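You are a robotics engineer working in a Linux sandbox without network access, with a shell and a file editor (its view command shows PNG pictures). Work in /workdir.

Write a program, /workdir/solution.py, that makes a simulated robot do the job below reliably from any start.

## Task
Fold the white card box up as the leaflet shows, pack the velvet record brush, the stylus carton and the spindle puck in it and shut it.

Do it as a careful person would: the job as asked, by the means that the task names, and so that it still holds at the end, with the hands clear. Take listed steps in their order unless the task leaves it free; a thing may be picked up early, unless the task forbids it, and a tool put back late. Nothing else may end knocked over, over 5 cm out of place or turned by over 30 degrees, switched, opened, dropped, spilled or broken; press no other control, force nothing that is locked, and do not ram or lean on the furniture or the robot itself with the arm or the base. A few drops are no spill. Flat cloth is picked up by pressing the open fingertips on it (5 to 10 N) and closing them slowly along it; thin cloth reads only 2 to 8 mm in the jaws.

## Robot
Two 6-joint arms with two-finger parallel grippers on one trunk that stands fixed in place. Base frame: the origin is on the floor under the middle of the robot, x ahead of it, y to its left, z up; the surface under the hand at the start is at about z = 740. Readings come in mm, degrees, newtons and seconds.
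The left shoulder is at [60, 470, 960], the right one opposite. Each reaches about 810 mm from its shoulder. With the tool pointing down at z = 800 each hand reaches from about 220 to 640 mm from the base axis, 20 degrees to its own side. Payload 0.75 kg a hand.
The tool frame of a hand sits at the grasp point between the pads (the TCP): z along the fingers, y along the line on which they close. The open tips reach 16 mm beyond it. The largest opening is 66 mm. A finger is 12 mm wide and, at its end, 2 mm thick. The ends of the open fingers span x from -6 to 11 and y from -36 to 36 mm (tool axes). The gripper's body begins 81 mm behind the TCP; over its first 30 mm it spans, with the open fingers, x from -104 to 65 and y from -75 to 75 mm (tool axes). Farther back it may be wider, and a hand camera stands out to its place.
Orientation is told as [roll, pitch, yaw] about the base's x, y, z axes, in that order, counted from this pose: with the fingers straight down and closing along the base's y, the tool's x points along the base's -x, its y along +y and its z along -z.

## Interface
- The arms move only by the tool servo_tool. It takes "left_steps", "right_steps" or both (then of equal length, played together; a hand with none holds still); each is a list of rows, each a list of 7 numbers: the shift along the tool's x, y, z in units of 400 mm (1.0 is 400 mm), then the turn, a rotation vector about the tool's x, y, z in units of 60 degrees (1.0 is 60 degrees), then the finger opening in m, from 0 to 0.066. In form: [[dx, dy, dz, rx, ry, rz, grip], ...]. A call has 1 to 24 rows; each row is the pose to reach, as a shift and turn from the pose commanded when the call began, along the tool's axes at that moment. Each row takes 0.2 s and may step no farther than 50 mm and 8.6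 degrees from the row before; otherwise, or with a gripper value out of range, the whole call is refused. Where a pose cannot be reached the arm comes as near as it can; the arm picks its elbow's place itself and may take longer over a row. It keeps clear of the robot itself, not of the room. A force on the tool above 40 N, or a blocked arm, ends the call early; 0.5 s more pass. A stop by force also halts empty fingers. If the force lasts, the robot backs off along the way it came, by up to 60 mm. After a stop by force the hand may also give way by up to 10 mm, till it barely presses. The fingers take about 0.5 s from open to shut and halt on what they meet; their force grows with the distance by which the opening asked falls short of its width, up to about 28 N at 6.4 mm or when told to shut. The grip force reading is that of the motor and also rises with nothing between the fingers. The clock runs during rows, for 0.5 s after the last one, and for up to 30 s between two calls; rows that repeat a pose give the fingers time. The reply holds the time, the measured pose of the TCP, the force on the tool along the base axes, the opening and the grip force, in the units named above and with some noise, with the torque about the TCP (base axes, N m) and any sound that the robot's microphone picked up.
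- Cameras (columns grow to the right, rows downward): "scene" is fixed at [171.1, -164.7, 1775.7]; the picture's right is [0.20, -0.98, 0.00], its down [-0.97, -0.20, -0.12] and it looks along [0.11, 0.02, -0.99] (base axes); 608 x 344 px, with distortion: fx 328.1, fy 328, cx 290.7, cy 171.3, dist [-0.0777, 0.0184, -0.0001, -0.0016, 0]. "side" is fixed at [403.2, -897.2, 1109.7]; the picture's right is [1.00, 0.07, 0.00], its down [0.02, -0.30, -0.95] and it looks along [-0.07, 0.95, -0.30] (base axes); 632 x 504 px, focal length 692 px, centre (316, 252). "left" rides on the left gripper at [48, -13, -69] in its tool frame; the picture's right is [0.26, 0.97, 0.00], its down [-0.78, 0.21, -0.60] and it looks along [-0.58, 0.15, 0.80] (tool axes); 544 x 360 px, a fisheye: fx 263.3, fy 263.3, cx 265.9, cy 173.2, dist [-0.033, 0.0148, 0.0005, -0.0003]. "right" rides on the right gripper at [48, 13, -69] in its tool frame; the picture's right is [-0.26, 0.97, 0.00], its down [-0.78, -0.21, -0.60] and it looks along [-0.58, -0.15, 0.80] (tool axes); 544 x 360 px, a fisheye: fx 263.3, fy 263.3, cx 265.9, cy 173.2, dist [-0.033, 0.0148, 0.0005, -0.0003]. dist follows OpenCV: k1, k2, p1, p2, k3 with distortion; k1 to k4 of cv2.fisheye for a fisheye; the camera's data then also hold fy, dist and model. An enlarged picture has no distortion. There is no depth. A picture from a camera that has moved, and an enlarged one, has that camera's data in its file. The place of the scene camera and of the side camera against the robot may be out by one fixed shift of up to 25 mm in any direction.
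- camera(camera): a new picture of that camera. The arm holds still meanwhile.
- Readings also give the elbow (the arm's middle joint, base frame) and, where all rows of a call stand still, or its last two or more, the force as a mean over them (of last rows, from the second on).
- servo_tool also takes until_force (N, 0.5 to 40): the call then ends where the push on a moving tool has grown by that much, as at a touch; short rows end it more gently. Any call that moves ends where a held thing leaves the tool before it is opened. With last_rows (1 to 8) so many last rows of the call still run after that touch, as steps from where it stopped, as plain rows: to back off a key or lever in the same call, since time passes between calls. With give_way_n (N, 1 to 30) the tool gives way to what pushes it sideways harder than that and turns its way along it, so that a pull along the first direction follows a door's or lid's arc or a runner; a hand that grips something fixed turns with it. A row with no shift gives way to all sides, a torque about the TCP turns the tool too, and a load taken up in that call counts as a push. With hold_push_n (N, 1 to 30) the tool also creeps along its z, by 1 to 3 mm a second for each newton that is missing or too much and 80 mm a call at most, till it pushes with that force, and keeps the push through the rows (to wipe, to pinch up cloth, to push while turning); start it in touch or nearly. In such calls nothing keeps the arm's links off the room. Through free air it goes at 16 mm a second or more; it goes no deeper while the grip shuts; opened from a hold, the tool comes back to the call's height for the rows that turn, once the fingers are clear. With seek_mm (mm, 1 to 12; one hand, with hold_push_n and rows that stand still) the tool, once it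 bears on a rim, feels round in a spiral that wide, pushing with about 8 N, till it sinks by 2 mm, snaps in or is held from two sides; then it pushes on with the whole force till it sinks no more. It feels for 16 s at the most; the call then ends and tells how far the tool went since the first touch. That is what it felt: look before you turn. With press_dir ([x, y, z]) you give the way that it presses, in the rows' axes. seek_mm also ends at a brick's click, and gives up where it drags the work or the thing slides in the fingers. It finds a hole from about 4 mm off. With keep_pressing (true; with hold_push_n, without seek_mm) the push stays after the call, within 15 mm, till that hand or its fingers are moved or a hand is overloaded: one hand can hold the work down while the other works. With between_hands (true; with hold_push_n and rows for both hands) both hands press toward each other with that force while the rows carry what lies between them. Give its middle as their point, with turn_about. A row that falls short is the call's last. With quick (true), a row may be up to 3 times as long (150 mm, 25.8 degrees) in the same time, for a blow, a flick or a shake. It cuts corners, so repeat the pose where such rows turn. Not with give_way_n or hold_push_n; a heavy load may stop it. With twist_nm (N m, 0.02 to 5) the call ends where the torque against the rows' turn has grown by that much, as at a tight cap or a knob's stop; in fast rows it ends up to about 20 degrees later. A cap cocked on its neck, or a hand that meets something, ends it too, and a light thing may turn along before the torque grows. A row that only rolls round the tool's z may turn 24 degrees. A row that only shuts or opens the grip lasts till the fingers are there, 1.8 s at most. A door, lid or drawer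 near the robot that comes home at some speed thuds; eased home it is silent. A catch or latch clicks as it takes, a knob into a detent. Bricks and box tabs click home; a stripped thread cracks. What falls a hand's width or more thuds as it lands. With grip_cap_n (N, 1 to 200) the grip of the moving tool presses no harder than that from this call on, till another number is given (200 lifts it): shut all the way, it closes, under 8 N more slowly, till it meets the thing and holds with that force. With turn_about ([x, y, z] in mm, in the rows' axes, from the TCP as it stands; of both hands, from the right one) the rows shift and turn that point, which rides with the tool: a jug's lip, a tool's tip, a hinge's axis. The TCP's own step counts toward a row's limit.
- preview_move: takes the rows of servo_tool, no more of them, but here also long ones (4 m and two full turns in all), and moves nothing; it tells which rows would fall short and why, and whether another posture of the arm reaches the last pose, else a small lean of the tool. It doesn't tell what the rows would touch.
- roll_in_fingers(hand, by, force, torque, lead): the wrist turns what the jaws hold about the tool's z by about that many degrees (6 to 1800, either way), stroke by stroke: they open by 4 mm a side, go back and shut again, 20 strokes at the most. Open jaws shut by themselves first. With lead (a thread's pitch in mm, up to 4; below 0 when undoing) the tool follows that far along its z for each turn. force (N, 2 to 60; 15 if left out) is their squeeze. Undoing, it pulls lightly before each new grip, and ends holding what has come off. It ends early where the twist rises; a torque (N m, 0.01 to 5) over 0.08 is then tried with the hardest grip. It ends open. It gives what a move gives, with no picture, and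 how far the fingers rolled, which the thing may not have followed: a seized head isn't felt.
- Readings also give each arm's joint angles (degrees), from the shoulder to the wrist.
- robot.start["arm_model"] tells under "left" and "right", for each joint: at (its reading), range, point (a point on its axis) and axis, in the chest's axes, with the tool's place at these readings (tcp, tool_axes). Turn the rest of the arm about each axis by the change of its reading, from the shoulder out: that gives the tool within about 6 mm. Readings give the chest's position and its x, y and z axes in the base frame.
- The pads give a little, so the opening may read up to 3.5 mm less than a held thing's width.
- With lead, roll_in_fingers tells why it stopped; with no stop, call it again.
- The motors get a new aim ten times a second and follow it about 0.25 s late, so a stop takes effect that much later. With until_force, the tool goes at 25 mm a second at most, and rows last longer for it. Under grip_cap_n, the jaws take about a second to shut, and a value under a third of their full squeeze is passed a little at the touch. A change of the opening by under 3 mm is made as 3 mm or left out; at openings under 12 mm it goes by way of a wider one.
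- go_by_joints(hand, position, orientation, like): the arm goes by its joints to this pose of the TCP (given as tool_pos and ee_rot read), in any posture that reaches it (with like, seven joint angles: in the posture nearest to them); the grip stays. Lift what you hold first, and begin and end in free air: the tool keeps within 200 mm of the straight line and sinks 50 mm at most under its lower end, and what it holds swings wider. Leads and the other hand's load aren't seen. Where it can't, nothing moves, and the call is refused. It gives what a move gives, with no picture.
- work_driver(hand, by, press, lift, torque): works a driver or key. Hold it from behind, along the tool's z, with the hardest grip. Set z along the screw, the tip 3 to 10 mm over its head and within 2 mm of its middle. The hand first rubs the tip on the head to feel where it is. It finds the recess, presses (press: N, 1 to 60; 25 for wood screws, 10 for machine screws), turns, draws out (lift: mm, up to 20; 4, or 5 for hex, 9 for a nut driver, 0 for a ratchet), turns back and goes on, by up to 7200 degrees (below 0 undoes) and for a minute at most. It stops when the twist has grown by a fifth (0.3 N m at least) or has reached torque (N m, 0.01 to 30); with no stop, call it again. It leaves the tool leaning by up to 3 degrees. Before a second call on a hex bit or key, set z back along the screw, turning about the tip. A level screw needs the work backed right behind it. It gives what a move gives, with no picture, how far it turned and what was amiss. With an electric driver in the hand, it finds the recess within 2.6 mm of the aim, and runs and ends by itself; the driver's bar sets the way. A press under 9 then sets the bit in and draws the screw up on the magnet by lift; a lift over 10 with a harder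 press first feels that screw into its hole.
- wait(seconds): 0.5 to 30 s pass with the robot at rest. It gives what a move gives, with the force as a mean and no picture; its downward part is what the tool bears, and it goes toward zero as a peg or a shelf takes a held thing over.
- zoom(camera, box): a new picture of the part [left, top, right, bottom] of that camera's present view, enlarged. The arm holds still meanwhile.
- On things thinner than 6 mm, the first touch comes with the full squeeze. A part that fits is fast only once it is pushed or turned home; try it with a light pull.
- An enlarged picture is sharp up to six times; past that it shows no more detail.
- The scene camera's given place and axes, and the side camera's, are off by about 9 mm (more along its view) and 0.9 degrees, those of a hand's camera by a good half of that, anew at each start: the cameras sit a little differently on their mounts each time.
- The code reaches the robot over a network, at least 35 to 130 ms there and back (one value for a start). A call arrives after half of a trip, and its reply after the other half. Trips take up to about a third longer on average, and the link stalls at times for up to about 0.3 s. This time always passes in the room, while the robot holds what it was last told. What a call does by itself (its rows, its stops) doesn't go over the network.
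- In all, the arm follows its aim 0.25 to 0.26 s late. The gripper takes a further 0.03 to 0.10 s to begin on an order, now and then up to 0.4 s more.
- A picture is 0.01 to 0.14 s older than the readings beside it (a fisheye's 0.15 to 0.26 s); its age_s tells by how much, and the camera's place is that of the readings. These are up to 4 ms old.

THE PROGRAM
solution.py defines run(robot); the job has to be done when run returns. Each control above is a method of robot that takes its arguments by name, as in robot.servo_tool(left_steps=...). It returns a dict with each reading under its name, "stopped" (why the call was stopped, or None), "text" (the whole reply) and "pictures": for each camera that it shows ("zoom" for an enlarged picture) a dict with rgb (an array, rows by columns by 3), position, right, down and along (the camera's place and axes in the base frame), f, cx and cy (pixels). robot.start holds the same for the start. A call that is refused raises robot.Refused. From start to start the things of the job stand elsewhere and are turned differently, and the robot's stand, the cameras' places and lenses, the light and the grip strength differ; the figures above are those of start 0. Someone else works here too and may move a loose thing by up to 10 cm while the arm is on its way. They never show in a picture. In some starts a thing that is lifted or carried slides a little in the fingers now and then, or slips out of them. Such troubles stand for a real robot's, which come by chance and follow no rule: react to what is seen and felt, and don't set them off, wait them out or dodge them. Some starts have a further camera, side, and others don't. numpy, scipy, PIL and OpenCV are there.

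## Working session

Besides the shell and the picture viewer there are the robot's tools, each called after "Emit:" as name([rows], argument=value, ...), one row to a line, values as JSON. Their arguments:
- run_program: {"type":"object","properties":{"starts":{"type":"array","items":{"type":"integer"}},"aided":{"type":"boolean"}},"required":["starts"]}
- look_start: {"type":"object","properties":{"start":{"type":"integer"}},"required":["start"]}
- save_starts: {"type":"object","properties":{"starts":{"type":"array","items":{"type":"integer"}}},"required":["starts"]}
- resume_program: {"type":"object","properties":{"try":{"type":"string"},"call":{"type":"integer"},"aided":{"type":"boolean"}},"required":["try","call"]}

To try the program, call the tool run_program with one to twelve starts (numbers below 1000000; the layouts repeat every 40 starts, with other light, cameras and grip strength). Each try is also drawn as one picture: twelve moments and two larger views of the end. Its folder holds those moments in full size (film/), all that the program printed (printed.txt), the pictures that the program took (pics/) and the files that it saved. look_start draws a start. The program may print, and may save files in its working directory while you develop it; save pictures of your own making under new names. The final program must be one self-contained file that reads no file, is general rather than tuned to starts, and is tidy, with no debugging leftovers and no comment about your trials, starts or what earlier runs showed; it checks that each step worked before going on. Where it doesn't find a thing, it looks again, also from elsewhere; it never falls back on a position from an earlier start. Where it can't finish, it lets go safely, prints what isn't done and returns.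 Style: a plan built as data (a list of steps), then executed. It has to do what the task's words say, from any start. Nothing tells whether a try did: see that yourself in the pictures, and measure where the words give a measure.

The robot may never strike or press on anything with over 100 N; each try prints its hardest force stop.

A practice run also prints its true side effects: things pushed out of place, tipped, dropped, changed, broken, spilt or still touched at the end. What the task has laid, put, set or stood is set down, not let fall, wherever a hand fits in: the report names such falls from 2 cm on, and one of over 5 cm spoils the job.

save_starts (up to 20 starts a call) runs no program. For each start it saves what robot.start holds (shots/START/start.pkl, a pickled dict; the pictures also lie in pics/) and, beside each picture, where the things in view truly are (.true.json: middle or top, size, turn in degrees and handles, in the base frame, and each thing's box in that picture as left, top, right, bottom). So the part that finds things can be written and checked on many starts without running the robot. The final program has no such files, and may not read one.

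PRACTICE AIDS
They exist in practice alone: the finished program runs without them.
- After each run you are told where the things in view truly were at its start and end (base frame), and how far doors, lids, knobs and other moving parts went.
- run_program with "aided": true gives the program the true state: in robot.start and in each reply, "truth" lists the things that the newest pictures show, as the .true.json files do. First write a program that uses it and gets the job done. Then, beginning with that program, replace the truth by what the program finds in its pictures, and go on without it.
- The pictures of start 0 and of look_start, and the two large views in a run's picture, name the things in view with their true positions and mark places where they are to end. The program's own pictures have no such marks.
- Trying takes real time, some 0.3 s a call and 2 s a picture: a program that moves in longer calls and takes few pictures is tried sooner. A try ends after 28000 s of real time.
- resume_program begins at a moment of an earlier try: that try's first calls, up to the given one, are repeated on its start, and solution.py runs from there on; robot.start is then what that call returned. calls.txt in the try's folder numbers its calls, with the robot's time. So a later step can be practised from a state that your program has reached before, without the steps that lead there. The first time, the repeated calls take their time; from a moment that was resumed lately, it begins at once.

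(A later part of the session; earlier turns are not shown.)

```bash
cd /workdir && wc -l src/*.py && cat mk.sh
```

```text
    94 src/a_head.py
   390 src/b_arm.py
   155 src/c_box.py
   296 src/d_eye.py
   136 src/e_room.py
   314 src/f_job.py
   174 src/g_items.py
   179 src/h_station.py
   383 src/i_fold.py
   215 src/j_lid.py
    60 src/k_plan.py
  2396 total
#!/bin/bash
# usage: [CP=runs/NNN*/cp_x.pkl] [LAST=5] mk.sh go  -> dev build
cd /workdir; cat src/*.py dev/dbg.py $(for n in "$@"; do echo dev/$n.py; done) > solution.py
echo "LAST=${LAST:-99}; STALE=${STALE:-0}" >> solution.py
if [ -n "$CP" ]; then f=$(ls $CP | tail -1); echo "STATE='$(base64 -w0 $f)'" >> solution.py; python3 -c "import pickle;print('$f call',pickle.load(open('$f','rb'))['n'])"; else echo "STATE=None" >> solution.py; fi
python3 -m py_compile solution.py
```

```bash
cd /workdir && cat src/a_head.py src/b_arm.py
```

```text
"""Folds the white card box, packs the brush, the carton and the puck into it and shuts it.

Lengths are in mm, angles in degrees and forces in newtons. The box frame has its origin on the table
under the middle of the box's floor, x toward the right side wall and y toward the lid.
"""
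import re
from collections import Counter
from contextlib import suppress
from copy import deepcopy
from dataclasses import dataclass, replace
from functools import cached_property
from itertools import product

import cv2
import numpy as np
from scipy.linalg import block_diag
from scipy.spatial.transform import Rotation

HANDS = ("left", "right")
TABLE = 740.0
X, Y, Z = np.eye(3)


class Trouble(Exception):
    """A step that could not be done."""


class NoGrip(Trouble):
    """An item that lies where the fingers cannot take it."""


# ---------------------------------------------------------------- geometry

def unit(v):
    v = np.asarray(v, float)
    return v / (np.linalg.norm(v, axis=-1, keepdims=True) + 1e-12)


def cosd(a):
    return np.cos(np.radians(a))


def sind(a):
    return np.sin(np.radians(a))


def wrap(a, period=360.0):
    return (a + period / 2) % period - period / 2


def Rx(a):
    c, s = cosd(a), sind(a)
    return np.array([[1, 0, 0], [0, c, -s], [0, s, c]])


def Ry(a):
    c, s = cosd(a), sind(a)
    return np.array([[c, 0, s], [0, 1, 0], [-s, 0, c]])


def Rz(a):
    c, s = cosd(a), sind(a)
    return np.array([[c, -s, 0], [s, c, 0], [0, 0, 1]])


def turn(vector):
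    """Rotation matrix of a rotation vector in degrees."""
    return cv2.Rodrigues(np.radians(np.asarray(vector, float)))[0]


def turn_of(R):
    """Rotation vector, in degrees, of a rotation matrix."""
    return np.degrees(Rotation.from_matrix(R).as_rotvec())


@dataclass
class Frame:
    origin: np.ndarray
    axes: np.ndarray

    def __call__(self, *point):
        """Base coordinates of a point, or of an array of points, given in this frame."""
        return np.asarray(point[0] if len(point) == 1 else point, float) @ self.axes.T + self.origin

    def local(self, point):
        return (np.asarray(point, float) - self.origin) @ self.axes

    def child(self, origin, axes):
        return Frame(self(origin), self.axes @ axes)


def on_table(x, y, yaw):
    return Frame(np.array([x, y, TABLE]), Rz(yaw))


# ---------------------------------------------------------------- the arms

SHOULDER = {"left": np.array([60.0, 470, 960]), "right": np.array([60.0, -470, 960])}
JOINT_SIGN = {"left": np.array([-1.0, 1, 1, -1, 1, -1]), "right": np.ones(6)}
UPPER_ARM, FOREARM, WRIST, ELBOW_BEND = 305.9, 300.0, 199.7, 11.2
JOINT_RANGE = np.array([[-175, 175], [-104, 70], [2, 178], [-175, 175], [-105, 126], [-175, 175.0]])
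STIFFNESS = np.array([2.6, 4, 6, 2.7, 2.4, 2])      # N m per degree
DOWN = np.diag([-1.0, 1, -1])                       # the tool at roll, pitch and yaw zero
FLANGE = Ry(90)
TIP = np.array([3.5, 0, 17])                        # middle of the fingers' ends, tool frame
TIP_HALF_WIDTH = 5.0
WIDE = 66.0
REACH = 598.0                                       # of the wrist from the shoulder
MOST_LEAN = 75.5                                    # of the upper arm
PLATE_FRONT, PLATE_BOTTOM, PLATE_TOP = 180.0, 783.0, 833.0      # the plate that carries the arms
HAND_BODY = np.array([(x, side * y, z) for side in (1, -1) for x, y, z in
                      [(20, 75, -81), (-20, 75, -81), (-104, 30, -81), (-125, 30, -130), (68, 30, -62)]], float)


def chain(hand, q):
    """Tool position, tool axes, and a point and the axis of each joint."""
    q = np.asarray(q, float) * JOINT_SIGN[hand]
    shoulder = SHOULDER[hand]
    upper = Rz(q[0]) @ Ry(q[1] + ELBOW_BEND)
    elbow = shoulder + upper[:, 2] * UPPER_ARM
    fore = upper @ Ry(q[2] - ELBOW_BEND - 90)
    wrist = elbow + fore[:, 0] * FOREARM
    rolled = fore @ Rx(q[3])
    bent = rolled @ Ry(q[4])
    R = bent @ Rx(q[5]) @ FLANGE
    points = np.array([shoulder, shoulder, elbow, wrist, wrist, wrist])
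    axes = np.array([Z, upper[:, 1], upper[:, 1], fore[:, 0], rolled[:, 1], bent[:, 0]])
    return wrist + R[:, 2] * WRIST, R, points, axes * JOINT_SIGN[hand][:, None]


def forward(hand, q):
    return Frame(*chain(hand, q)[:2])


def arm_lean(w):
    """How far the upper arm leans forward when the wrist lies at w from the shoulder."""
    d = np.linalg.norm(w, axis=-1)
    return np.degrees(np.arccos(w[..., 2] / d)
                      - np.arccos(np.minimum((UPPER_ARM ** 2 + d * d - FOREARM ** 2) / (2 * UPPER_ARM * d), 1)))


def inverse(hand, position, R, flipped=False):
    """Joint angles, elbow up, that bring the tool to this pose, or None."""
    w = position - R[:, 2] * WRIST - SHOULDER[hand]
    d = np.linalg.norm(w)
    if not 60 < d < UPPER_ARM + FOREARM - 1:
        return None
    waist, lean = np.degrees(np.arctan2(w[1], w[0])), arm_lean(w)
    bend = 180 - np.degrees(np.arccos((UPPER_ARM ** 2 + FOREARM ** 2 - d * d) / (2 * UPPER_ARM * FOREARM)))
    M = (Rz(waist) @ Ry(lean + bend - 90)).T @ R @ FLANGE.T
    s = -1 if flipped else 1
    wrist = np.degrees([np.arctan2(s * M[1, 0], -s * M[2, 0]), s * np.arccos(np.clip(M[0, 0], -1, 1)),
                        np.arctan2(s * M[0, 1], s * M[0, 2])])
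    return np.r_[waist, lean - ELBOW_BEND, bend + ELBOW_BEND, wrist] * JOINT_SIGN[hand]


def joint_torques(hand, q, point, force):
    """Torques (N m) with which the joints exert a force at a point."""
    _, _, points, axes = chain(hand, q)
    return np.cross(axes, point - points) @ force / 1000


def own_weight(hand, q):
    """Torques (N m) that the arm's weight puts on its joints."""
    _, R, points, axes = chain(hand, q)
    shoulder, elbow, wrist = points[1:4]
    torques = np.zeros(6)
    for at, mass, joints in (((shoulder + elbow) / 2, 0.8, 2), ((elbow + wrist) / 2, 0.7, 3),
                             (wrist + R[:, 2] * 80, 0.9, 6)):
        torques[:joints] -= 9.81e-3 * mass * np.cross(axes, at - points)[:joints, 2]
    return torques


class Slack:
    """How far each soft joint trails its command, by friction and by sag; learnt from free moves."""

    def __init__(self):
        self.terms = np.array([[0.16, 0, 0, 0], [0.55, 0.095, -0.19, 0], [0.25, 0.08, -0.13, 0],
                               [0.2, 0.1, -0.3, 0], [0.26, 0.1, -0.35, 0], [0.18, 0, 0, 0]])
        spread = np.array([[0.04, 0, 0, 0.03], [0.1, 0.015, 0.02, 0.1], [0.07, 0.015, 0.08, 0.15],
                           [0.03, 0.05, 0.1, 0.03], [0.04, 0.05, 0.1, 0.04], [0.03, 0, 0, 0.02]])
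        self.doubt = [np.diag(row ** 2) for row in spread]

    @staticmethod
    def causes(way, weight, load):
        return np.c_[way, way * abs(load), weight, np.ones(6)]

    def __call__(self, way, weight, load):
        return (self.terms * self.causes(way, weight, load)).sum(1)

    def learn(self, joints, way, weight, trail):
        causes = self.causes(way, weight, weight)
        for j in joints:
            gain = self.doubt[j] @ causes[j] / (causes[j] @ self.doubt[j] @ causes[j] + 0.2 ** 2)
            self.terms[j] += gain * np.clip(trail[j] - self.terms[j] @ causes[j], -0.8, 0.8)
            self.doubt[j] -= np.outer(gain, causes[j] @ self.doubt[j])


@dataclass
class Aim:
    """Where a hand is to be.

    point is where the end of one finger (finger: +1 or -1 along the tool's y) or the middle between
    them (0) is to lie, corner which of its corners (+1 or -1 along the tool's x; 0: its middle).
    span is the distance between the fingers, grip the opening asked for, push the force to exert.
    """
    point: np.ndarray
    axes: np.ndarray
    span: float = 0.0
    finger: float = 0.0
    corner: float = 0.0
    grip: float = None
    push: tuple = (0.0, 0.0, 0.0)

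    @property
    def offset(self):
        return TIP + [self.corner * TIP_HALF_WIDTH, self.finger * self.span / 2, 0]

    @property
    def tool(self):
        return Frame(self.point - self.axes @ self.offset, self.axes)

    @property
    def wrist(self):
        return self.tool(0, 0, -WRIST)

    @property
    def opening(self):
        return self.span if self.grip is None else self.grip

    @property
    def hull(self):
        """The outermost points of the hand."""
        tips = [TIP + [0, side * (self.span / 2 + 1.3), 0] for side in (1, -1)]
        return self.tool(np.vstack([tips, HAND_BODY]))

    def gap(self, points):
        """How far the nearest of some points lies outside the hand."""
        x, y, z = self.tool.local(points).T
        y, back = abs(y), TIP[2] - z
        fingers = [-back, back - 98, self.span / 2 - y, 0.9 * (y - self.span / 2 - 1.3 - 0.45 * back),
                   x - np.minimum(8.5 + 0.31 * back, 28), np.maximum(-1.5 - 0.58 * back, -38) - x]
        rail = [98 - back, y - 75, abs(x) - 30]
        block = [98 - back, y - 45, x - 65, -125 - x]
        camera = [72 - back, y - 35, abs(x - 50) - 22]
        return min(np.max(part, axis=0).min(initial=999) for part in (fingers, rail, block, camera))

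    def moved(self, shift, **changes):
        return replace(self, point=self.point + shift, **changes)

    def seen_as(self, other):
        """The same pose, told by the point of the hand that the other aim uses."""
        same = replace(self, finger=other.finger, corner=other.corner)
        return replace(same, point=self.tool(same.offset))

    def toward(self, other, t):
        start = self.seen_as(other)

        def mix(a, b):
            return np.asarray(a) * (1 - t) + np.asarray(b) * t

        return replace(other, point=mix(start.point, other.point), span=mix(self.span, other.span),
                       axes=self.axes @ turn(turn_of(self.axes.T @ other.axes) * t),
                       grip=mix(self.opening, other.opening), push=mix(self.push, other.push))


class Arm:
    """One arm: its readings, its calibration and what it was last told."""

    def __init__(self, hand, reply):
        self.hand = hand
        self.offsets = np.zeros(6)      # true joint angles less the readings
        self.mount = np.zeros(6)        # shift and turn of the hand's camera from its nominal place
        self.slack = Slack()
        self.bias = np.zeros(6)         # what the slack misses at this place
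        self.way = np.zeros(6)          # the way each joint last moved
        self.lead = np.zeros(6)         # how far the command runs ahead to exert a push
        self.adrift = True              # whether the commanded pose is known only roughly
        self.read(reply)
        self.aim, self.goal, self.sent = self.now(), self.q, self.q

    def read(self, reply):
        hand = self.hand
        coarse = np.array(reply[hand + "_joint angles"], float)[[0, 1, 3, 4, 5, 6]]
        R = Rotation.from_euler("xyz", reply[hand + "_ee_rot"], degrees=True).as_matrix() @ DOWN
        fine = inverse(hand, np.array(reply[hand + "_tool_pos"], float), R, coarse[4] < 0)
        self.q = coarse if fine is None or abs(fine - coarse).max() > 2 else fine
        self.force = np.array(reply[hand + "_wrist_force"], float)
        self.opening = reply[hand + "_opening"]
        self.squeeze = reply[hand + "_finger_force"]

    def halted(self):
        """Take it that the robot has told the arm to stay where it is."""
        weight = own_weight(self.hand, self.q)
        self.sent, self.adrift = self.q + 0.7 * self.slack(np.zeros(6), weight, weight), True

    def rebase(self):
        """Take the measured pose as the aim."""
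        self.goal = self.q.copy()
        self.lead, self.way, self.bias = np.zeros((3, 6))
        self.aim = replace(self.now(), grip=self.aim.opening)

    @property
    def tool(self):
        return forward(self.hand, self.q + self.offsets)

    def now(self, like=None):
        """The measured pose as an aim."""
        aim = Aim(self.tool(TIP), self.tool.axes, self.opening)
        return aim if like is None else aim.seen_as(like)

    def bodies(self):
        """The corners of convex bodies that enclose the upper arm, the forearm and the hand."""
        cube = 45 * np.array(list(product((-1, 1), repeat=3)))
        shoulder, elbow, wrist = (joint + cube for joint in chain(self.hand, self.q + self.offsets)[2][1:4])
        return [np.vstack(ends) for ends in ((shoulder, elbow), (elbow, wrist), (wrist, self.now().hull))]

    def solve(self, aim):
        """Joint readings at which the hand is at the aim, or None."""
        q = inverse(self.hand, aim.tool.origin, aim.axes)
        if q is None:
            return None
        q = q - self.offsets
        return q if ((q > JOINT_RANGE[:, 0] + 4) & (q < JOINT_RANGE[:, 1] - 4)).all() else None

    def command(self, q, aim):
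        """Joint angles to ask for so that the soft joints come to rest at q and exert the aim's push."""
        effort = joint_torques(self.hand, q + self.offsets, aim.point, np.asarray(aim.push))
        lead, weight = effort / STIFFNESS, own_weight(self.hand, q)
        self.way = np.clip(self.way + (q + lead - self.goal - self.lead) / 0.12, -1, 1)
        self.goal, self.lead, self.aim = q, lead, aim
        return q + lead + self.slack(self.way, weight, weight - effort) - self.bias

    def adopt(self):
        """Take the place where the hand has come to rest as its aim, and leave the command as it is."""
        self.aim = replace(self.now(self.aim), span=self.aim.span, grip=self.aim.grip, push=self.aim.push)
        self.bias += self.q - self.goal
        self.goal = self.q.copy()

    def line(self, aims, step, swing, start=None):
        """Straight stretches through the aims, as (joint angles, aim) for each row."""
        path, last = [], start or self.aim
        for aim in aims:
            n = max(np.linalg.norm(aim.point - last.seen_as(aim).point) / step,
                    np.linalg.norm(turn_of(last.axes.T @ aim.axes)) / swing,
                    np.linalg.norm(np.subtract(aim.push, last.push)) / 6, abs(aim.span - last.span) / 14, 1)
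            n = int(np.ceil(n - 1e-6))
            path += [last.toward(aim, i / n) for i in range(1, n)] + [aim]
            last = aim
        path = [(self.solve(aim), aim) for aim in path]
        if any(q is None for q, _ in path):
            raise Trouble(f"the {self.hand} hand does not reach {aims[-1].point.round()}")
        return path

    def sweep(self, start, aim):
        """Like line(), but straight in the joints' angles."""
        first, last = self.solve(start), self.solve(aim)
        if first is None or last is None:
            raise Trouble(f"the {self.hand} hand does not reach {aim.point.round()}")
        n = int(np.ceil(max(abs(last - first) @ [1 / 4.5, 1 / 4.5, 1 / 7.5, 1 / 14, 1 / 14, 1 / 14], 1)))
        return [(first + (last - first) * i / n, aim) for i in range(1, n + 1)]

    def lifted(self, aim, height):
        """The aim raised to at least this height, and drawn in as far as the arm's reach asks."""
        aim = aim.moved(Z * max(height - aim.point[2], 0), push=np.zeros(3))
        wrist = aim.wrist - SHOULDER[self.hand]
        return aim.moved(-unit(wrist) * max(np.linalg.norm(wrist) - REACH - 2, 0))

    def rows(self, path):
        """Commanded joint angles and openings for a path, in steps that a row may take."""
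        out, last = [], self.sent
        for q, aim in path:
            q = self.command(q, aim)
            a, b = forward(self.hand, last), forward(self.hand, q)
            n = int(max(np.linalg.norm(b.origin - a.origin) / 42,
                        np.linalg.norm(turn_of(a.axes.T @ b.axes)) / 7.5)) + 1
            out += [(last + (q - last) * i / n, aim.opening) for i in range(1, n + 1)]
            last = q
        return out

    def steps(self, rows):
        """Rows as servo_tool takes them: shifts and turns from the pose last commanded."""
        start, steps = forward(self.hand, self.sent), []
        for self.sent, opening in rows:
            tool = forward(self.hand, self.sent)
            steps.append([*start.local(tool.origin) / 400, *turn_of(start.axes.T @ tool.axes) / 60,
                          np.clip(opening, 0, WIDE) / 1000])
        return np.array(steps).tolist()


class Arms:
    """Moves the two arms along aims."""

    def __init__(self, robot):
        self.robot = robot
        self.arm = {hand: Arm(hand, robot.start) for hand in HANDS}
        self.heard = ""

    def __getitem__(self, hand):
        return self.arm[hand]

    def take(self, reply):
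        self.heard += str(reply.get("heard", ""))
        for arm in self.arm.values():
            arm.read(reply)

    def wait(self, seconds):
        self.take(self.robot.wait(seconds=seconds))

    def anchor(self, hand):
        """Command an absolute pose close by, from which the relative rows can be reckoned."""
        arm = self.arm[hand]
        tool = forward(hand, arm.q)
        position = tool.origin + 4 * unit(SHOULDER[hand] - tool.origin)
        angles = Rotation.from_matrix(tool.axes @ DOWN).as_euler("xyz", degrees=True)
        self.take(self.robot.go_by_joints(hand=hand, position=position.tolist(), orientation=angles.tolist()))
        arm.rebase()
        arm.sent = inverse(hand, position, tool.axes, arm.q[4] < 0)
        arm.adrift = False

    def play(self, paths, rest=1, carrying=False, **options):
        """Run the hands' paths, stretched to the same length, and rest for some rows at their ends.

        The robot halts both hands when card slips from between the fingers; unless they carry something, they go on.
        """
        count = max(map(len, paths.values()))
        rows = {hand: self.arm[hand].rows([path[i * len(path) // count] for i in range(count)] + path[-1:] * rest)
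                for hand, path in paths.items()}
        count, first, halts = max(map(len, rows.values())), 0, 0
        while first < count:
            last = min(first + 24, count)
            steps = {hand + "_steps": self.arm[hand].steps([own[min(i, len(own) - 1)] for i in range(first, last)])
                     for hand, own in rows.items()}
            reply = self.robot.servo_tool(**steps, **options)
            self.take(reply)
            fault = reply["stopped"] or next((key for key in reply if "out of reach" in key), None)
            if not fault:
                first, options = last, {}
                continue
            slip = re.search(r"row (\d+).*left the tool", fault)
            halts += 1
            for hand, arm in self.arm.items():
                if any(arm.aim.push):
                    rows.setdefault(hand, [(arm.sent, arm.aim.opening)])
                arm.halted()
            if carrying or not slip or halts > 3:
                for arm in self.arm.values():
                    arm.rebase()
                raise Trouble(fault)
            first, options = max(first + int(slip[1]) - 2, 0), {}

    def move(self, hand, *aims, step=25.0, swing=6.0, **options):
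        self.play({hand: self.arm[hand].line(aims, step, swing)}, **options)

    def move_both(self, aims, step, **options):
        """Straight moves of the hands, each through its own aims, that begin and end together."""
        self.play({hand: self.arm[hand].line(own, step, 3.0) for hand, own in aims.items()}, **options)

    def stay(self, hand, rows=2, **options):
        arm = self.arm[hand]
        self.play({hand: [(arm.goal, arm.aim)]}, rows - 1, **options)

    def fly(self, hand, path):
        """A long move through free air, from which the joints' slack is learnt."""
        arm = self.arm[hand]
        arm.bias[:] = 0
        before = path[-2][0] if len(path) > 1 else arm.goal
        self.play({hand: path}, 2)
        if not arm.adrift:
            moving = np.flatnonzero(abs(arm.goal - before) > 0.12)
            arm.slack.learn(moving, arm.way, own_weight(hand, arm.q), arm.sent - arm.q)

    def settle(self, hand):
        """Nudge the joints if the hand has come to rest well off its aim."""
        arm = self.arm[hand]
        for _ in range(2):
            if np.linalg.norm((arm.tool(TIP) - arm.aim.tool(TIP)) * [1, 1, 0.7]) < 2.5:
                return
            error = arm.goal - arm.q
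            off = abs(error) > [0.06, 0.06, 0.08, 0.15, 0.15, 0.3]
            arm.bias -= np.where(off, error, 0) * np.where(np.sign(error) != np.sign(arm.way), 0.5, 0.8)
            arm.way = np.where(off, np.sign(error), arm.way)
            self.stay(hand)
```

```bash
cd /workdir && cat src/g_items.py
```

```text
# ---------------------------------------------------------------- carrying the things

def take_stock(job):
    """Chart the table and find what things the scene camera shows."""
    view = job.overview()
    if job.match([view], (), [[], FAR_OFF], ROUGH) and max(job.box.angle.values()) < 4:
        job.room = Room(view, job.box)
    for item in job.items:
        notice(job, item, view, (440, -170), 380)


def notice(job, item, view, middle, reach):
    """Take the place of an item from a view, if that shows it."""
    place = item.find(view, job.room, middle, reach)
    if place is None:
        return False
    item.level = CARD * (abs(job.box.frame.local(on_table(*place).origin)[:2]) < 80).all()
    if item.level:
        finer = item.find(view, job.room, place, 60, item.level)
        place = place if finer is None else finer
    if item.place is not None:
        place[2] = item.place[2] + wrap(place[2] - item.place[2], 180)
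    item.place = place
    return True


def spot(job, item):
    """Find an item anywhere: with the scene camera, or else with the right hand's from several places."""
    item.place = None
    take_stock(job)
    for x, y in [(420, -200), (330, -300), (520, -260), (330, -80), (520, -40), job.box.place[:2]]:
        views = (gaze("right", np.array([x, y, TABLE]), Rz(yaw) @ DOWN, 330) for yaw in (45, 0, 90, -45, 135))
        aim = next((aim for aim in views if job.possible("right", aim, 10)), None)
        if item.place is None and aim:
            job.travel("right", aim)
            notice(job, item, job.shoot("right"), (x, y), 200)
    if item.place is None:
        raise Trouble(f"the {item.name} is not seen")


def sight(job, item, aim):
    """Find an item with the right hand drawn back from an aim at it. Returns whether it lies where it was expected."""
    before = item.place
    job.hover("right", aim.moved(aim.axes @ [10, 0, -80]), 75)
    view = job.shoot("right")
    if not (notice(job, item, view, before, 70) or notice(job, item, view, before, 170)):
        spot(job, item)
    return apart(before, item.place) < 12


@dataclass
class Grip:
    """How the right hand holds an item: turned against its length, rolled across the fingers, pitched along them."""
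    item: Item
    turned: float
    roll: float
    pitch: float

    @property
    def width(self):
        return self.item.size[self.turned % 180 == 0] / cosd(self.roll)

    def aim(self, place, level, play=0.0, **rest):
        span = min(self.width + play, WIDE)
        point = np.array([*place[:2], TABLE + level + (3.5 if self.roll else 5) + span * abs(sind(self.roll)) / 2])
        return replace(fingertip(point, Rz(place[2] + self.turned) @ Rx(self.roll) @ Ry(self.pitch) @ DOWN, span), **rest)

    def fits(self, job, place, level, play, obstacles):
        aim = self.aim(place, level, play)
        return job.possible("right", aim) and aim.gap(obstacles[obstacles[:, 2] > aim.point[2] - 1]) > 3

    def way(self, target, level, obstacles):
        """Aims that carry the item to above a target, no higher than what stands in the way asks for."""
        item = self.item
        places = np.linspace(item.place, target, int(apart(item.place, target) / 15) + 2)
        near = np.linalg.norm(places[:, None, :2] - obstacles[:, :2], axis=2) < np.hypot(*item.size[:2]) / 2 + 22
        heights = np.where(near, obstacles[:, 2] - TABLE, max(item.level, level)).max(1) + 10
        heights = np.maximum.accumulate([max(heights[i:] - 22 * np.arange(len(heights) - i)) for i in range(len(heights))])
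        return [self.aim(place, height, grip=0) for place, height in zip(places, heights)]


def choose_grip(job, item, targets, level, upright):
    """The most upright grip that takes the item from its place to one of the targets, with that target."""
    obstacles, symmetry = job.obstacles(item), 45 if item.round else 180
    turns = range(0, 360, 45 if item.round else 180 if upright or item.size[0] > 54 else 90)
    rolls = (0,) if upright or item.round else (0, 8, -8, 15, -15)
    grips = [Grip(item, *way) for way in product(turns, rolls, range(-40, 41, 8))]
    for grip in sorted(grips, key=lambda g: 3 * abs(g.roll) + abs(g.pitch) + g.width / 2):
        if not grip.fits(job, item.place, item.level, 20, obstacles):
            continue
        for x, y, yaw in targets:
            turning = sorted(wrap(yaw - item.place[2] + np.arange(0, 360, symmetry)), key=abs)
            for target in (np.array([x, y, item.place[2] + by]) for by in turning if abs(by) < 140):
                if grip.fits(job, target, level, 10, obstacles):
                    way = grip.way(target, level, obstacles)
                    if all(job.possible("right", aim, -4) for aim in way):
                        if abs(np.diff([job.arms["right"].solve(aim) for aim in way], axis=0)).max() < 30:
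                            return grip, target
    raise NoGrip(f"no grip takes the {item.name} to where it should go")


def pick_up(job, item, targets, level, upright):
    """Close the right hand on an item that is to go to one of the targets. Returns the grip and the target."""
    arms, arm = job.arms, job.arms["right"]
    if item.place is None:
        spot(job, item)
    for _ in range(4):
        grip, target = choose_grip(job, item, targets, level, upright)
        if sight(job, item, grip.aim(item.place, item.level)):
            break
    else:
        raise Trouble(f"the {item.name} does not stay where it was seen")
    aim = grip.aim(item.place, item.level, 20)
    job.travel("right", aim.moved(22 * Z))
    arms.settle("right")
    arms.move("right", aim, step=7)
    if arm.now(aim).point[2] > aim.point[2] + 5:
        raise Trouble(f"a finger has come down on the {item.name}")
    arms.move("right", grip.aim(item.place, item.level, grip=0), rest=8, grip_cap_n=item.squeeze)
    if not -6 < arm.opening - grip.width < 4:
        raise Trouble(f"the fingers have missed the {item.name}")
    return grip, target


def set_down(job, grip, target, level):
    """Lower the held item on to its target, let it go and see where it has come to lie."""
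    item, arms = grip.item, job.arms
    arms.move("right", grip.aim(target, level + 8, grip=0), step=15, carrying=True)
    arms.move("right", grip.aim(target, level - 1, grip=0), step=4)
    free = grip.aim(target, level, 10)
    arms.move("right", free, rest=2, grip_cap_n=200)
    item.place, item.level = target, level
    arms.move("right", arms["right"].lifted(free, TABLE + 80), step=15)
    sight(job, item, grip.aim(target, level))


def move_item(job, item, targets, level=0.0):
    """Carry an item to the first of the targets that will do; those at a level above the table are in the box."""
    box = job.box
    grip, target = pick_up(job, item, targets, level, upright=level > 0)
    way = grip.way(target, level, job.obstacles(item))
    if level:
        job.watch("left")
    job.arms.move("right", *way, step=16, carrying=True)
    if level and not (job.match([job.shoot("left")], (), [NEAR_BY, FAR_OFF]) and apart(box.place, job.box.place) < 7):
        job.arms.move("right", *way[::-1], step=16, carrying=True)
        set_down(job, grip, item.place, item.level)
        raise Trouble("the box has been moved")
    set_down(job, grip, target, level)


def drag(job, item, goal):
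    """Press on top of an item and draw it some way toward a goal, past what else lies there."""
    obstacles, way = job.obstacles(item), np.r_[goal[:2] - item.place[:2], 0]

    def clearance(shift):
        return min(np.linalg.norm(item.outline(item.place + shift)[:, None, :2] - obstacles[:, :2], axis=2).min(), 15)

    shift = max((Rz(by) @ unit(way) * min(np.linalg.norm(way), 60) for by in (0, 25, -25, 50, -50)), key=clearance)
    for lean, heading in product(range(0, 49, 6), range(0, 360, 30)):
        aim = fingertip(item.top, Rz(heading) @ Ry(-lean) @ DOWN)
        if all(job.possible("right", end, 3) and end.gap(obstacles) > 3 for end in (aim, aim.moved(shift))):
            break
    else:
        raise Trouble(f"the {item.name} is out of reach")
    if sight(job, item, aim):
        job.press("right", replace(aim, point=item.top), item.squeeze, flat=False)
        held = job.arms["right"].aim
        job.arms.move("right", held.moved(shift, push=held.push + 0.4 * item.squeeze * unit(shift)), step=6, rest=2)
        job.let_go("right")
        item.place = item.place + shift
        sight(job, item, aim.moved(shift))
```

```bash
cd /workdir && cat src/h_station.py
```

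```text
# ---------------------------------------------------------------- sliding the box to where the hands reach it

SIDE_STATION, MAIN_STATION = (408, 70, 3), (400, 2, 2)
STATIONS = np.array(list(product(range(340, 441, 4), range(-34, 111, 4), range(-9, 22, 3))), float)
FLAT_AREA = [(140, -139), (88, -197), (45, -275)]       # half widths and front ends, of the blank and the hand before it
WALLED_AREA = [(90, -100)]


def placed(places, points):
    """Where points given round a box at the origin lie for each of many places of the box."""
    c, s, (x, y, z) = cosd(places[:, 2:]), sind(places[:, 2:]), np.atleast_2d(points).T
    return np.dstack([places[:, :1] + c * x - s * y, places[:, 1:2] + s * x + c * y, z + 0 * c])


def work_gap(job, places, points):
    """How far points keep out of the area that the work needs, for the worst of some places of the box."""
    local = np.array([on_table(*place).local(points) for place in places])
    area = WALLED_AREA if job.locked else FLAT_AREA
    return np.min([np.maximum(abs(local[..., 0]) - half, front - local[..., 1]) for half, front in area], axis=(0, 1))


def margins(job, steps, places):
    """How much room some steps have to spare with the box at each of the places."""
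    box, room = job.box.moved((0, 0, 0)), job.room
    gaps = [room.leaflet_gap(placed(places, box.corners())).min(1) - 8,
            room.edge_gap(placed(places, box.frame(PANELS["floor"].corners))).min(1)]
    for hand, aim in (pose for step in steps for pose in step.poses(box)):
        gaps.append(job.leeway(hand, placed(places, aim.hull), placed(places, aim.wrist)[:, 0]))
    return np.min(gaps, axis=0)


def best_station(job, step):
    """The place for the box at which the step has most room, if it can be with the next ones too, and that room."""
    spare = margins(job, [step], STATIONS)
    good = np.flatnonzero(spare >= min(spare.max() - 2, 7))
    ahead = margins(job, [later for later in PLAN[PLAN.index(step):] if later.station == step.station], STATIONS[good])
    off = np.linalg.norm((STATIONS[good] - step.station) * [1, 1, 2], axis=1)
    best = good[(np.minimum(spare[good], 12) + np.clip(ahead, -5, 10) - 0.1 * off).argmax()]
    return STATIONS[best], spare[best]


def in_the_way(job, item, places):
    return not item.level and work_gap(job, places, item.outline()).min() < 12


def park(job, item, places):
    """Set an item down within easy reach, clear of the box at all these places."""
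    spots = np.array(list(product(range(270, 600, 15), range(-480, -120, 15), (0, 45, 90, 135))), float)
    spots = spots[np.linalg.norm(spots[:, :2] - SHOULDER["right"][:2], axis=1) < 570]
    foot, berth = (placed(spots, item.outline((0, 0, 0), room)) for room in ((0, 0), (8, 24)))
    gaps = [work_gap(job, places, foot).min(1) - 25, job.room.edge_gap(foot).min(1) - 12,
            job.room.leaflet_gap(berth).min(1) - 30]
    for another in job.items:
        if another is not item and another.place is not None:
            edges = another.outline(room=(4, 12))[::2, :2]
            gaps.append(np.linalg.norm(berth[:, ::2, None, :2] - edges, axis=3).min((1, 2)) - 8)
            gaps.append(np.linalg.norm(spots[:, :2] - another.place[:2], axis=1) - 70)
    spare = np.min(gaps, axis=0)
    cost = np.linalg.norm(spots[:, :2] - item.place[:2], axis=1) - 8 * np.minimum(spare, 15)
    targets = [spots[i] for i in np.argsort(cost + 1000 * (spare < 0)) if spare[i] > -8][:40]
    if not targets:
        raise Trouble(f"there is no room to set the {item.name} aside")
    for _ in range(3):
        try:
            return move_item(job, item, targets)
        except NoGrip:
            drag(job, item, targets[0])


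def slide_contacts(job, hand, target):
    """Aims at which the shut fingers can press on flat card and stay on it while the box goes to the target."""
    box, obstacles, found = job.box, job.obstacles(), []
    ends = [Box(place).frame for place in (box.place, target)]
    for name, y, wide in (("lid", 235, 55), ("lid", 175, 55), ("back wall", 108, 55), ("floor", 45, 45), ("floor", 0, 45),
                          ("floor", -45, 45), ("front wall", -108, 60), ("inner wall", -168, 60)):
        if box.panel(name).axes[2, 2] < cosd(5) or box.panel(name).origin[2] > TABLE + 5:
            continue
        for x in (0, -wide, wide):
            points = [end(x, y, CARD) for end in ends]
            for lean in (0, 10, -10, 20, -20, 30):
                aims = [fingertip(point, leaning(hand, points[0], lean) @ DOWN) for point in points]
                if (all(job.possible(hand, aim, 3) and job.room.edge_gap(aim.point) > 12 for aim in aims)
                        and aims[0].gap(obstacles[obstacles[:, 2] > TABLE + 8]) > 6):
                    found.append((abs(lean) + abs(x) / 10, aims))
                    break
    return found


def slide(job, target):
    """Press on the card with both hands and slide it to the target; with one alone it cannot be turned."""
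    arms, start = job.arms, job.box.place
    contacts = {hand: slide_contacts(job, hand, target) for hand in HANDS}
    choices = []
    for (cost, left), (more, right) in product(*contacts.values()):
        spread = left[0].point[1] - right[0].point[1]
        if spread > 100 and min(min(a.gap(b.hull), b.gap(a.hull)) for a, b in zip(left, right)) > 25:
            choices.append((cost + more - 0.15 * min(spread, 300), {"left": left[0], "right": right[0]}))
    if not choices:
        target = np.r_[start[:2] + unit(target[:2] - start[:2]) * min(np.linalg.norm(target[:2] - start[:2]), 80), start[2]]
        choices = [(cost, {hand: aims[0]}) for hand in HANDS for cost, aims in slide_contacts(job, hand, target)]
    if not choices:
        raise Trouble("no hand can slide the box")
    aims = min(choices, key=lambda choice: choice[0])[1]
    for hand in HANDS:
        if hand in aims:
            job.hover(hand, aims[hand], 110)
        else:
            job.travel(hand, HOME[hand])
    job.look(*aims)
    if apart(start, job.box.place) > 15:
        raise Trouble("the box has been moved")
    for hand, aim in aims.items():
        job.press(hand, aim, 14)
    frames = [on_table(*place) for place in np.linspace(job.box.place, target, int(apart(start, target) / 7) + 2)]
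    paths = {}
    for hand in aims:
        held = arms[hand].aim
        points = np.array([frame(frames[0].local(held.point)) for frame in frames])
        paths[hand] = [replace(held, point=point, push=held.push + 6 * unit(way))
                       for point, way in zip(points, np.gradient(points, axis=0))]
    arms.move_both(paths, 20, rest=2)
    short = {hand: (path[-1].point - arms[hand].now(path[-1]).point) * [1, 1, 0] for hand, path in paths.items()}
    if max(map(np.linalg.norm, short.values())) > 2.5:
        arms.move_both({hand: [path[-1].moved(np.clip(short[hand], -15, 15))] for hand, path in paths.items()}, 4, rest=2)
    job.tracker.expect("place", target, (8, 8, 3))
    job.let_go(*aims)
    for hand in aims:
        job.hover(hand, arms[hand].aim, 130)
    job.look(*aims)


def bring(job, step):
    """Slide the box, if need be, to where the step can be done, and clear away what lies in the way."""
    for _ in range(6):
        here = job.box.place
        spare = margins(job, [step], here[None])[0] if apart(here, step.station) < 90 else -np.inf
        target, best = (here, spare) if spare >= 0 else best_station(job, step)
        stays = spare >= min(0, best - 4)
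        places = [here] if stays else np.linspace(here, target, 6)
        blocking = [item for item in job.items if item.place is not None and in_the_way(job, item, places)]
        if blocking:
            job.travel("left", HOME["left"])
            park(job, blocking[0], [*places, MAIN_STATION])
        elif stays:
            return
        else:
            slide(job, target)
    raise Trouble("the box does not get to where the hands reach it")


class MakeRoom(Step):
    """Set aside what lies where the blank is to be folded, or where the hand could not take it upright later."""

    title = "make room for folding"

    def places(self, job):
        stations = [best_station(job, next(step for step in PLAN if step.station == station))[0]
                    for station in (SIDE_STATION, MAIN_STATION)]
        return [*np.linspace(job.box.place, stations[0], 6), *stations]

    def awkward(self, job):
        places = self.places(job)
        for item in job.items:
            reach = np.linalg.norm(item.place[:2] - SHOULDER["right"][:2])
            if in_the_way(job, item, places) or reach > 585 or item.place[0] < 262:
                yield item

    def done(self, job):
        return all(item.place is not None for item in job.items) and not any(self.awkward(job))

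    def do(self, job):
        take_stock(job)
        for item in job.items:
            if item.place is None:
                spot(job, item)
        for item in sorted(self.awkward(job), key=lambda item: item.place[1]):
            park(job, item, self.places(job))
```

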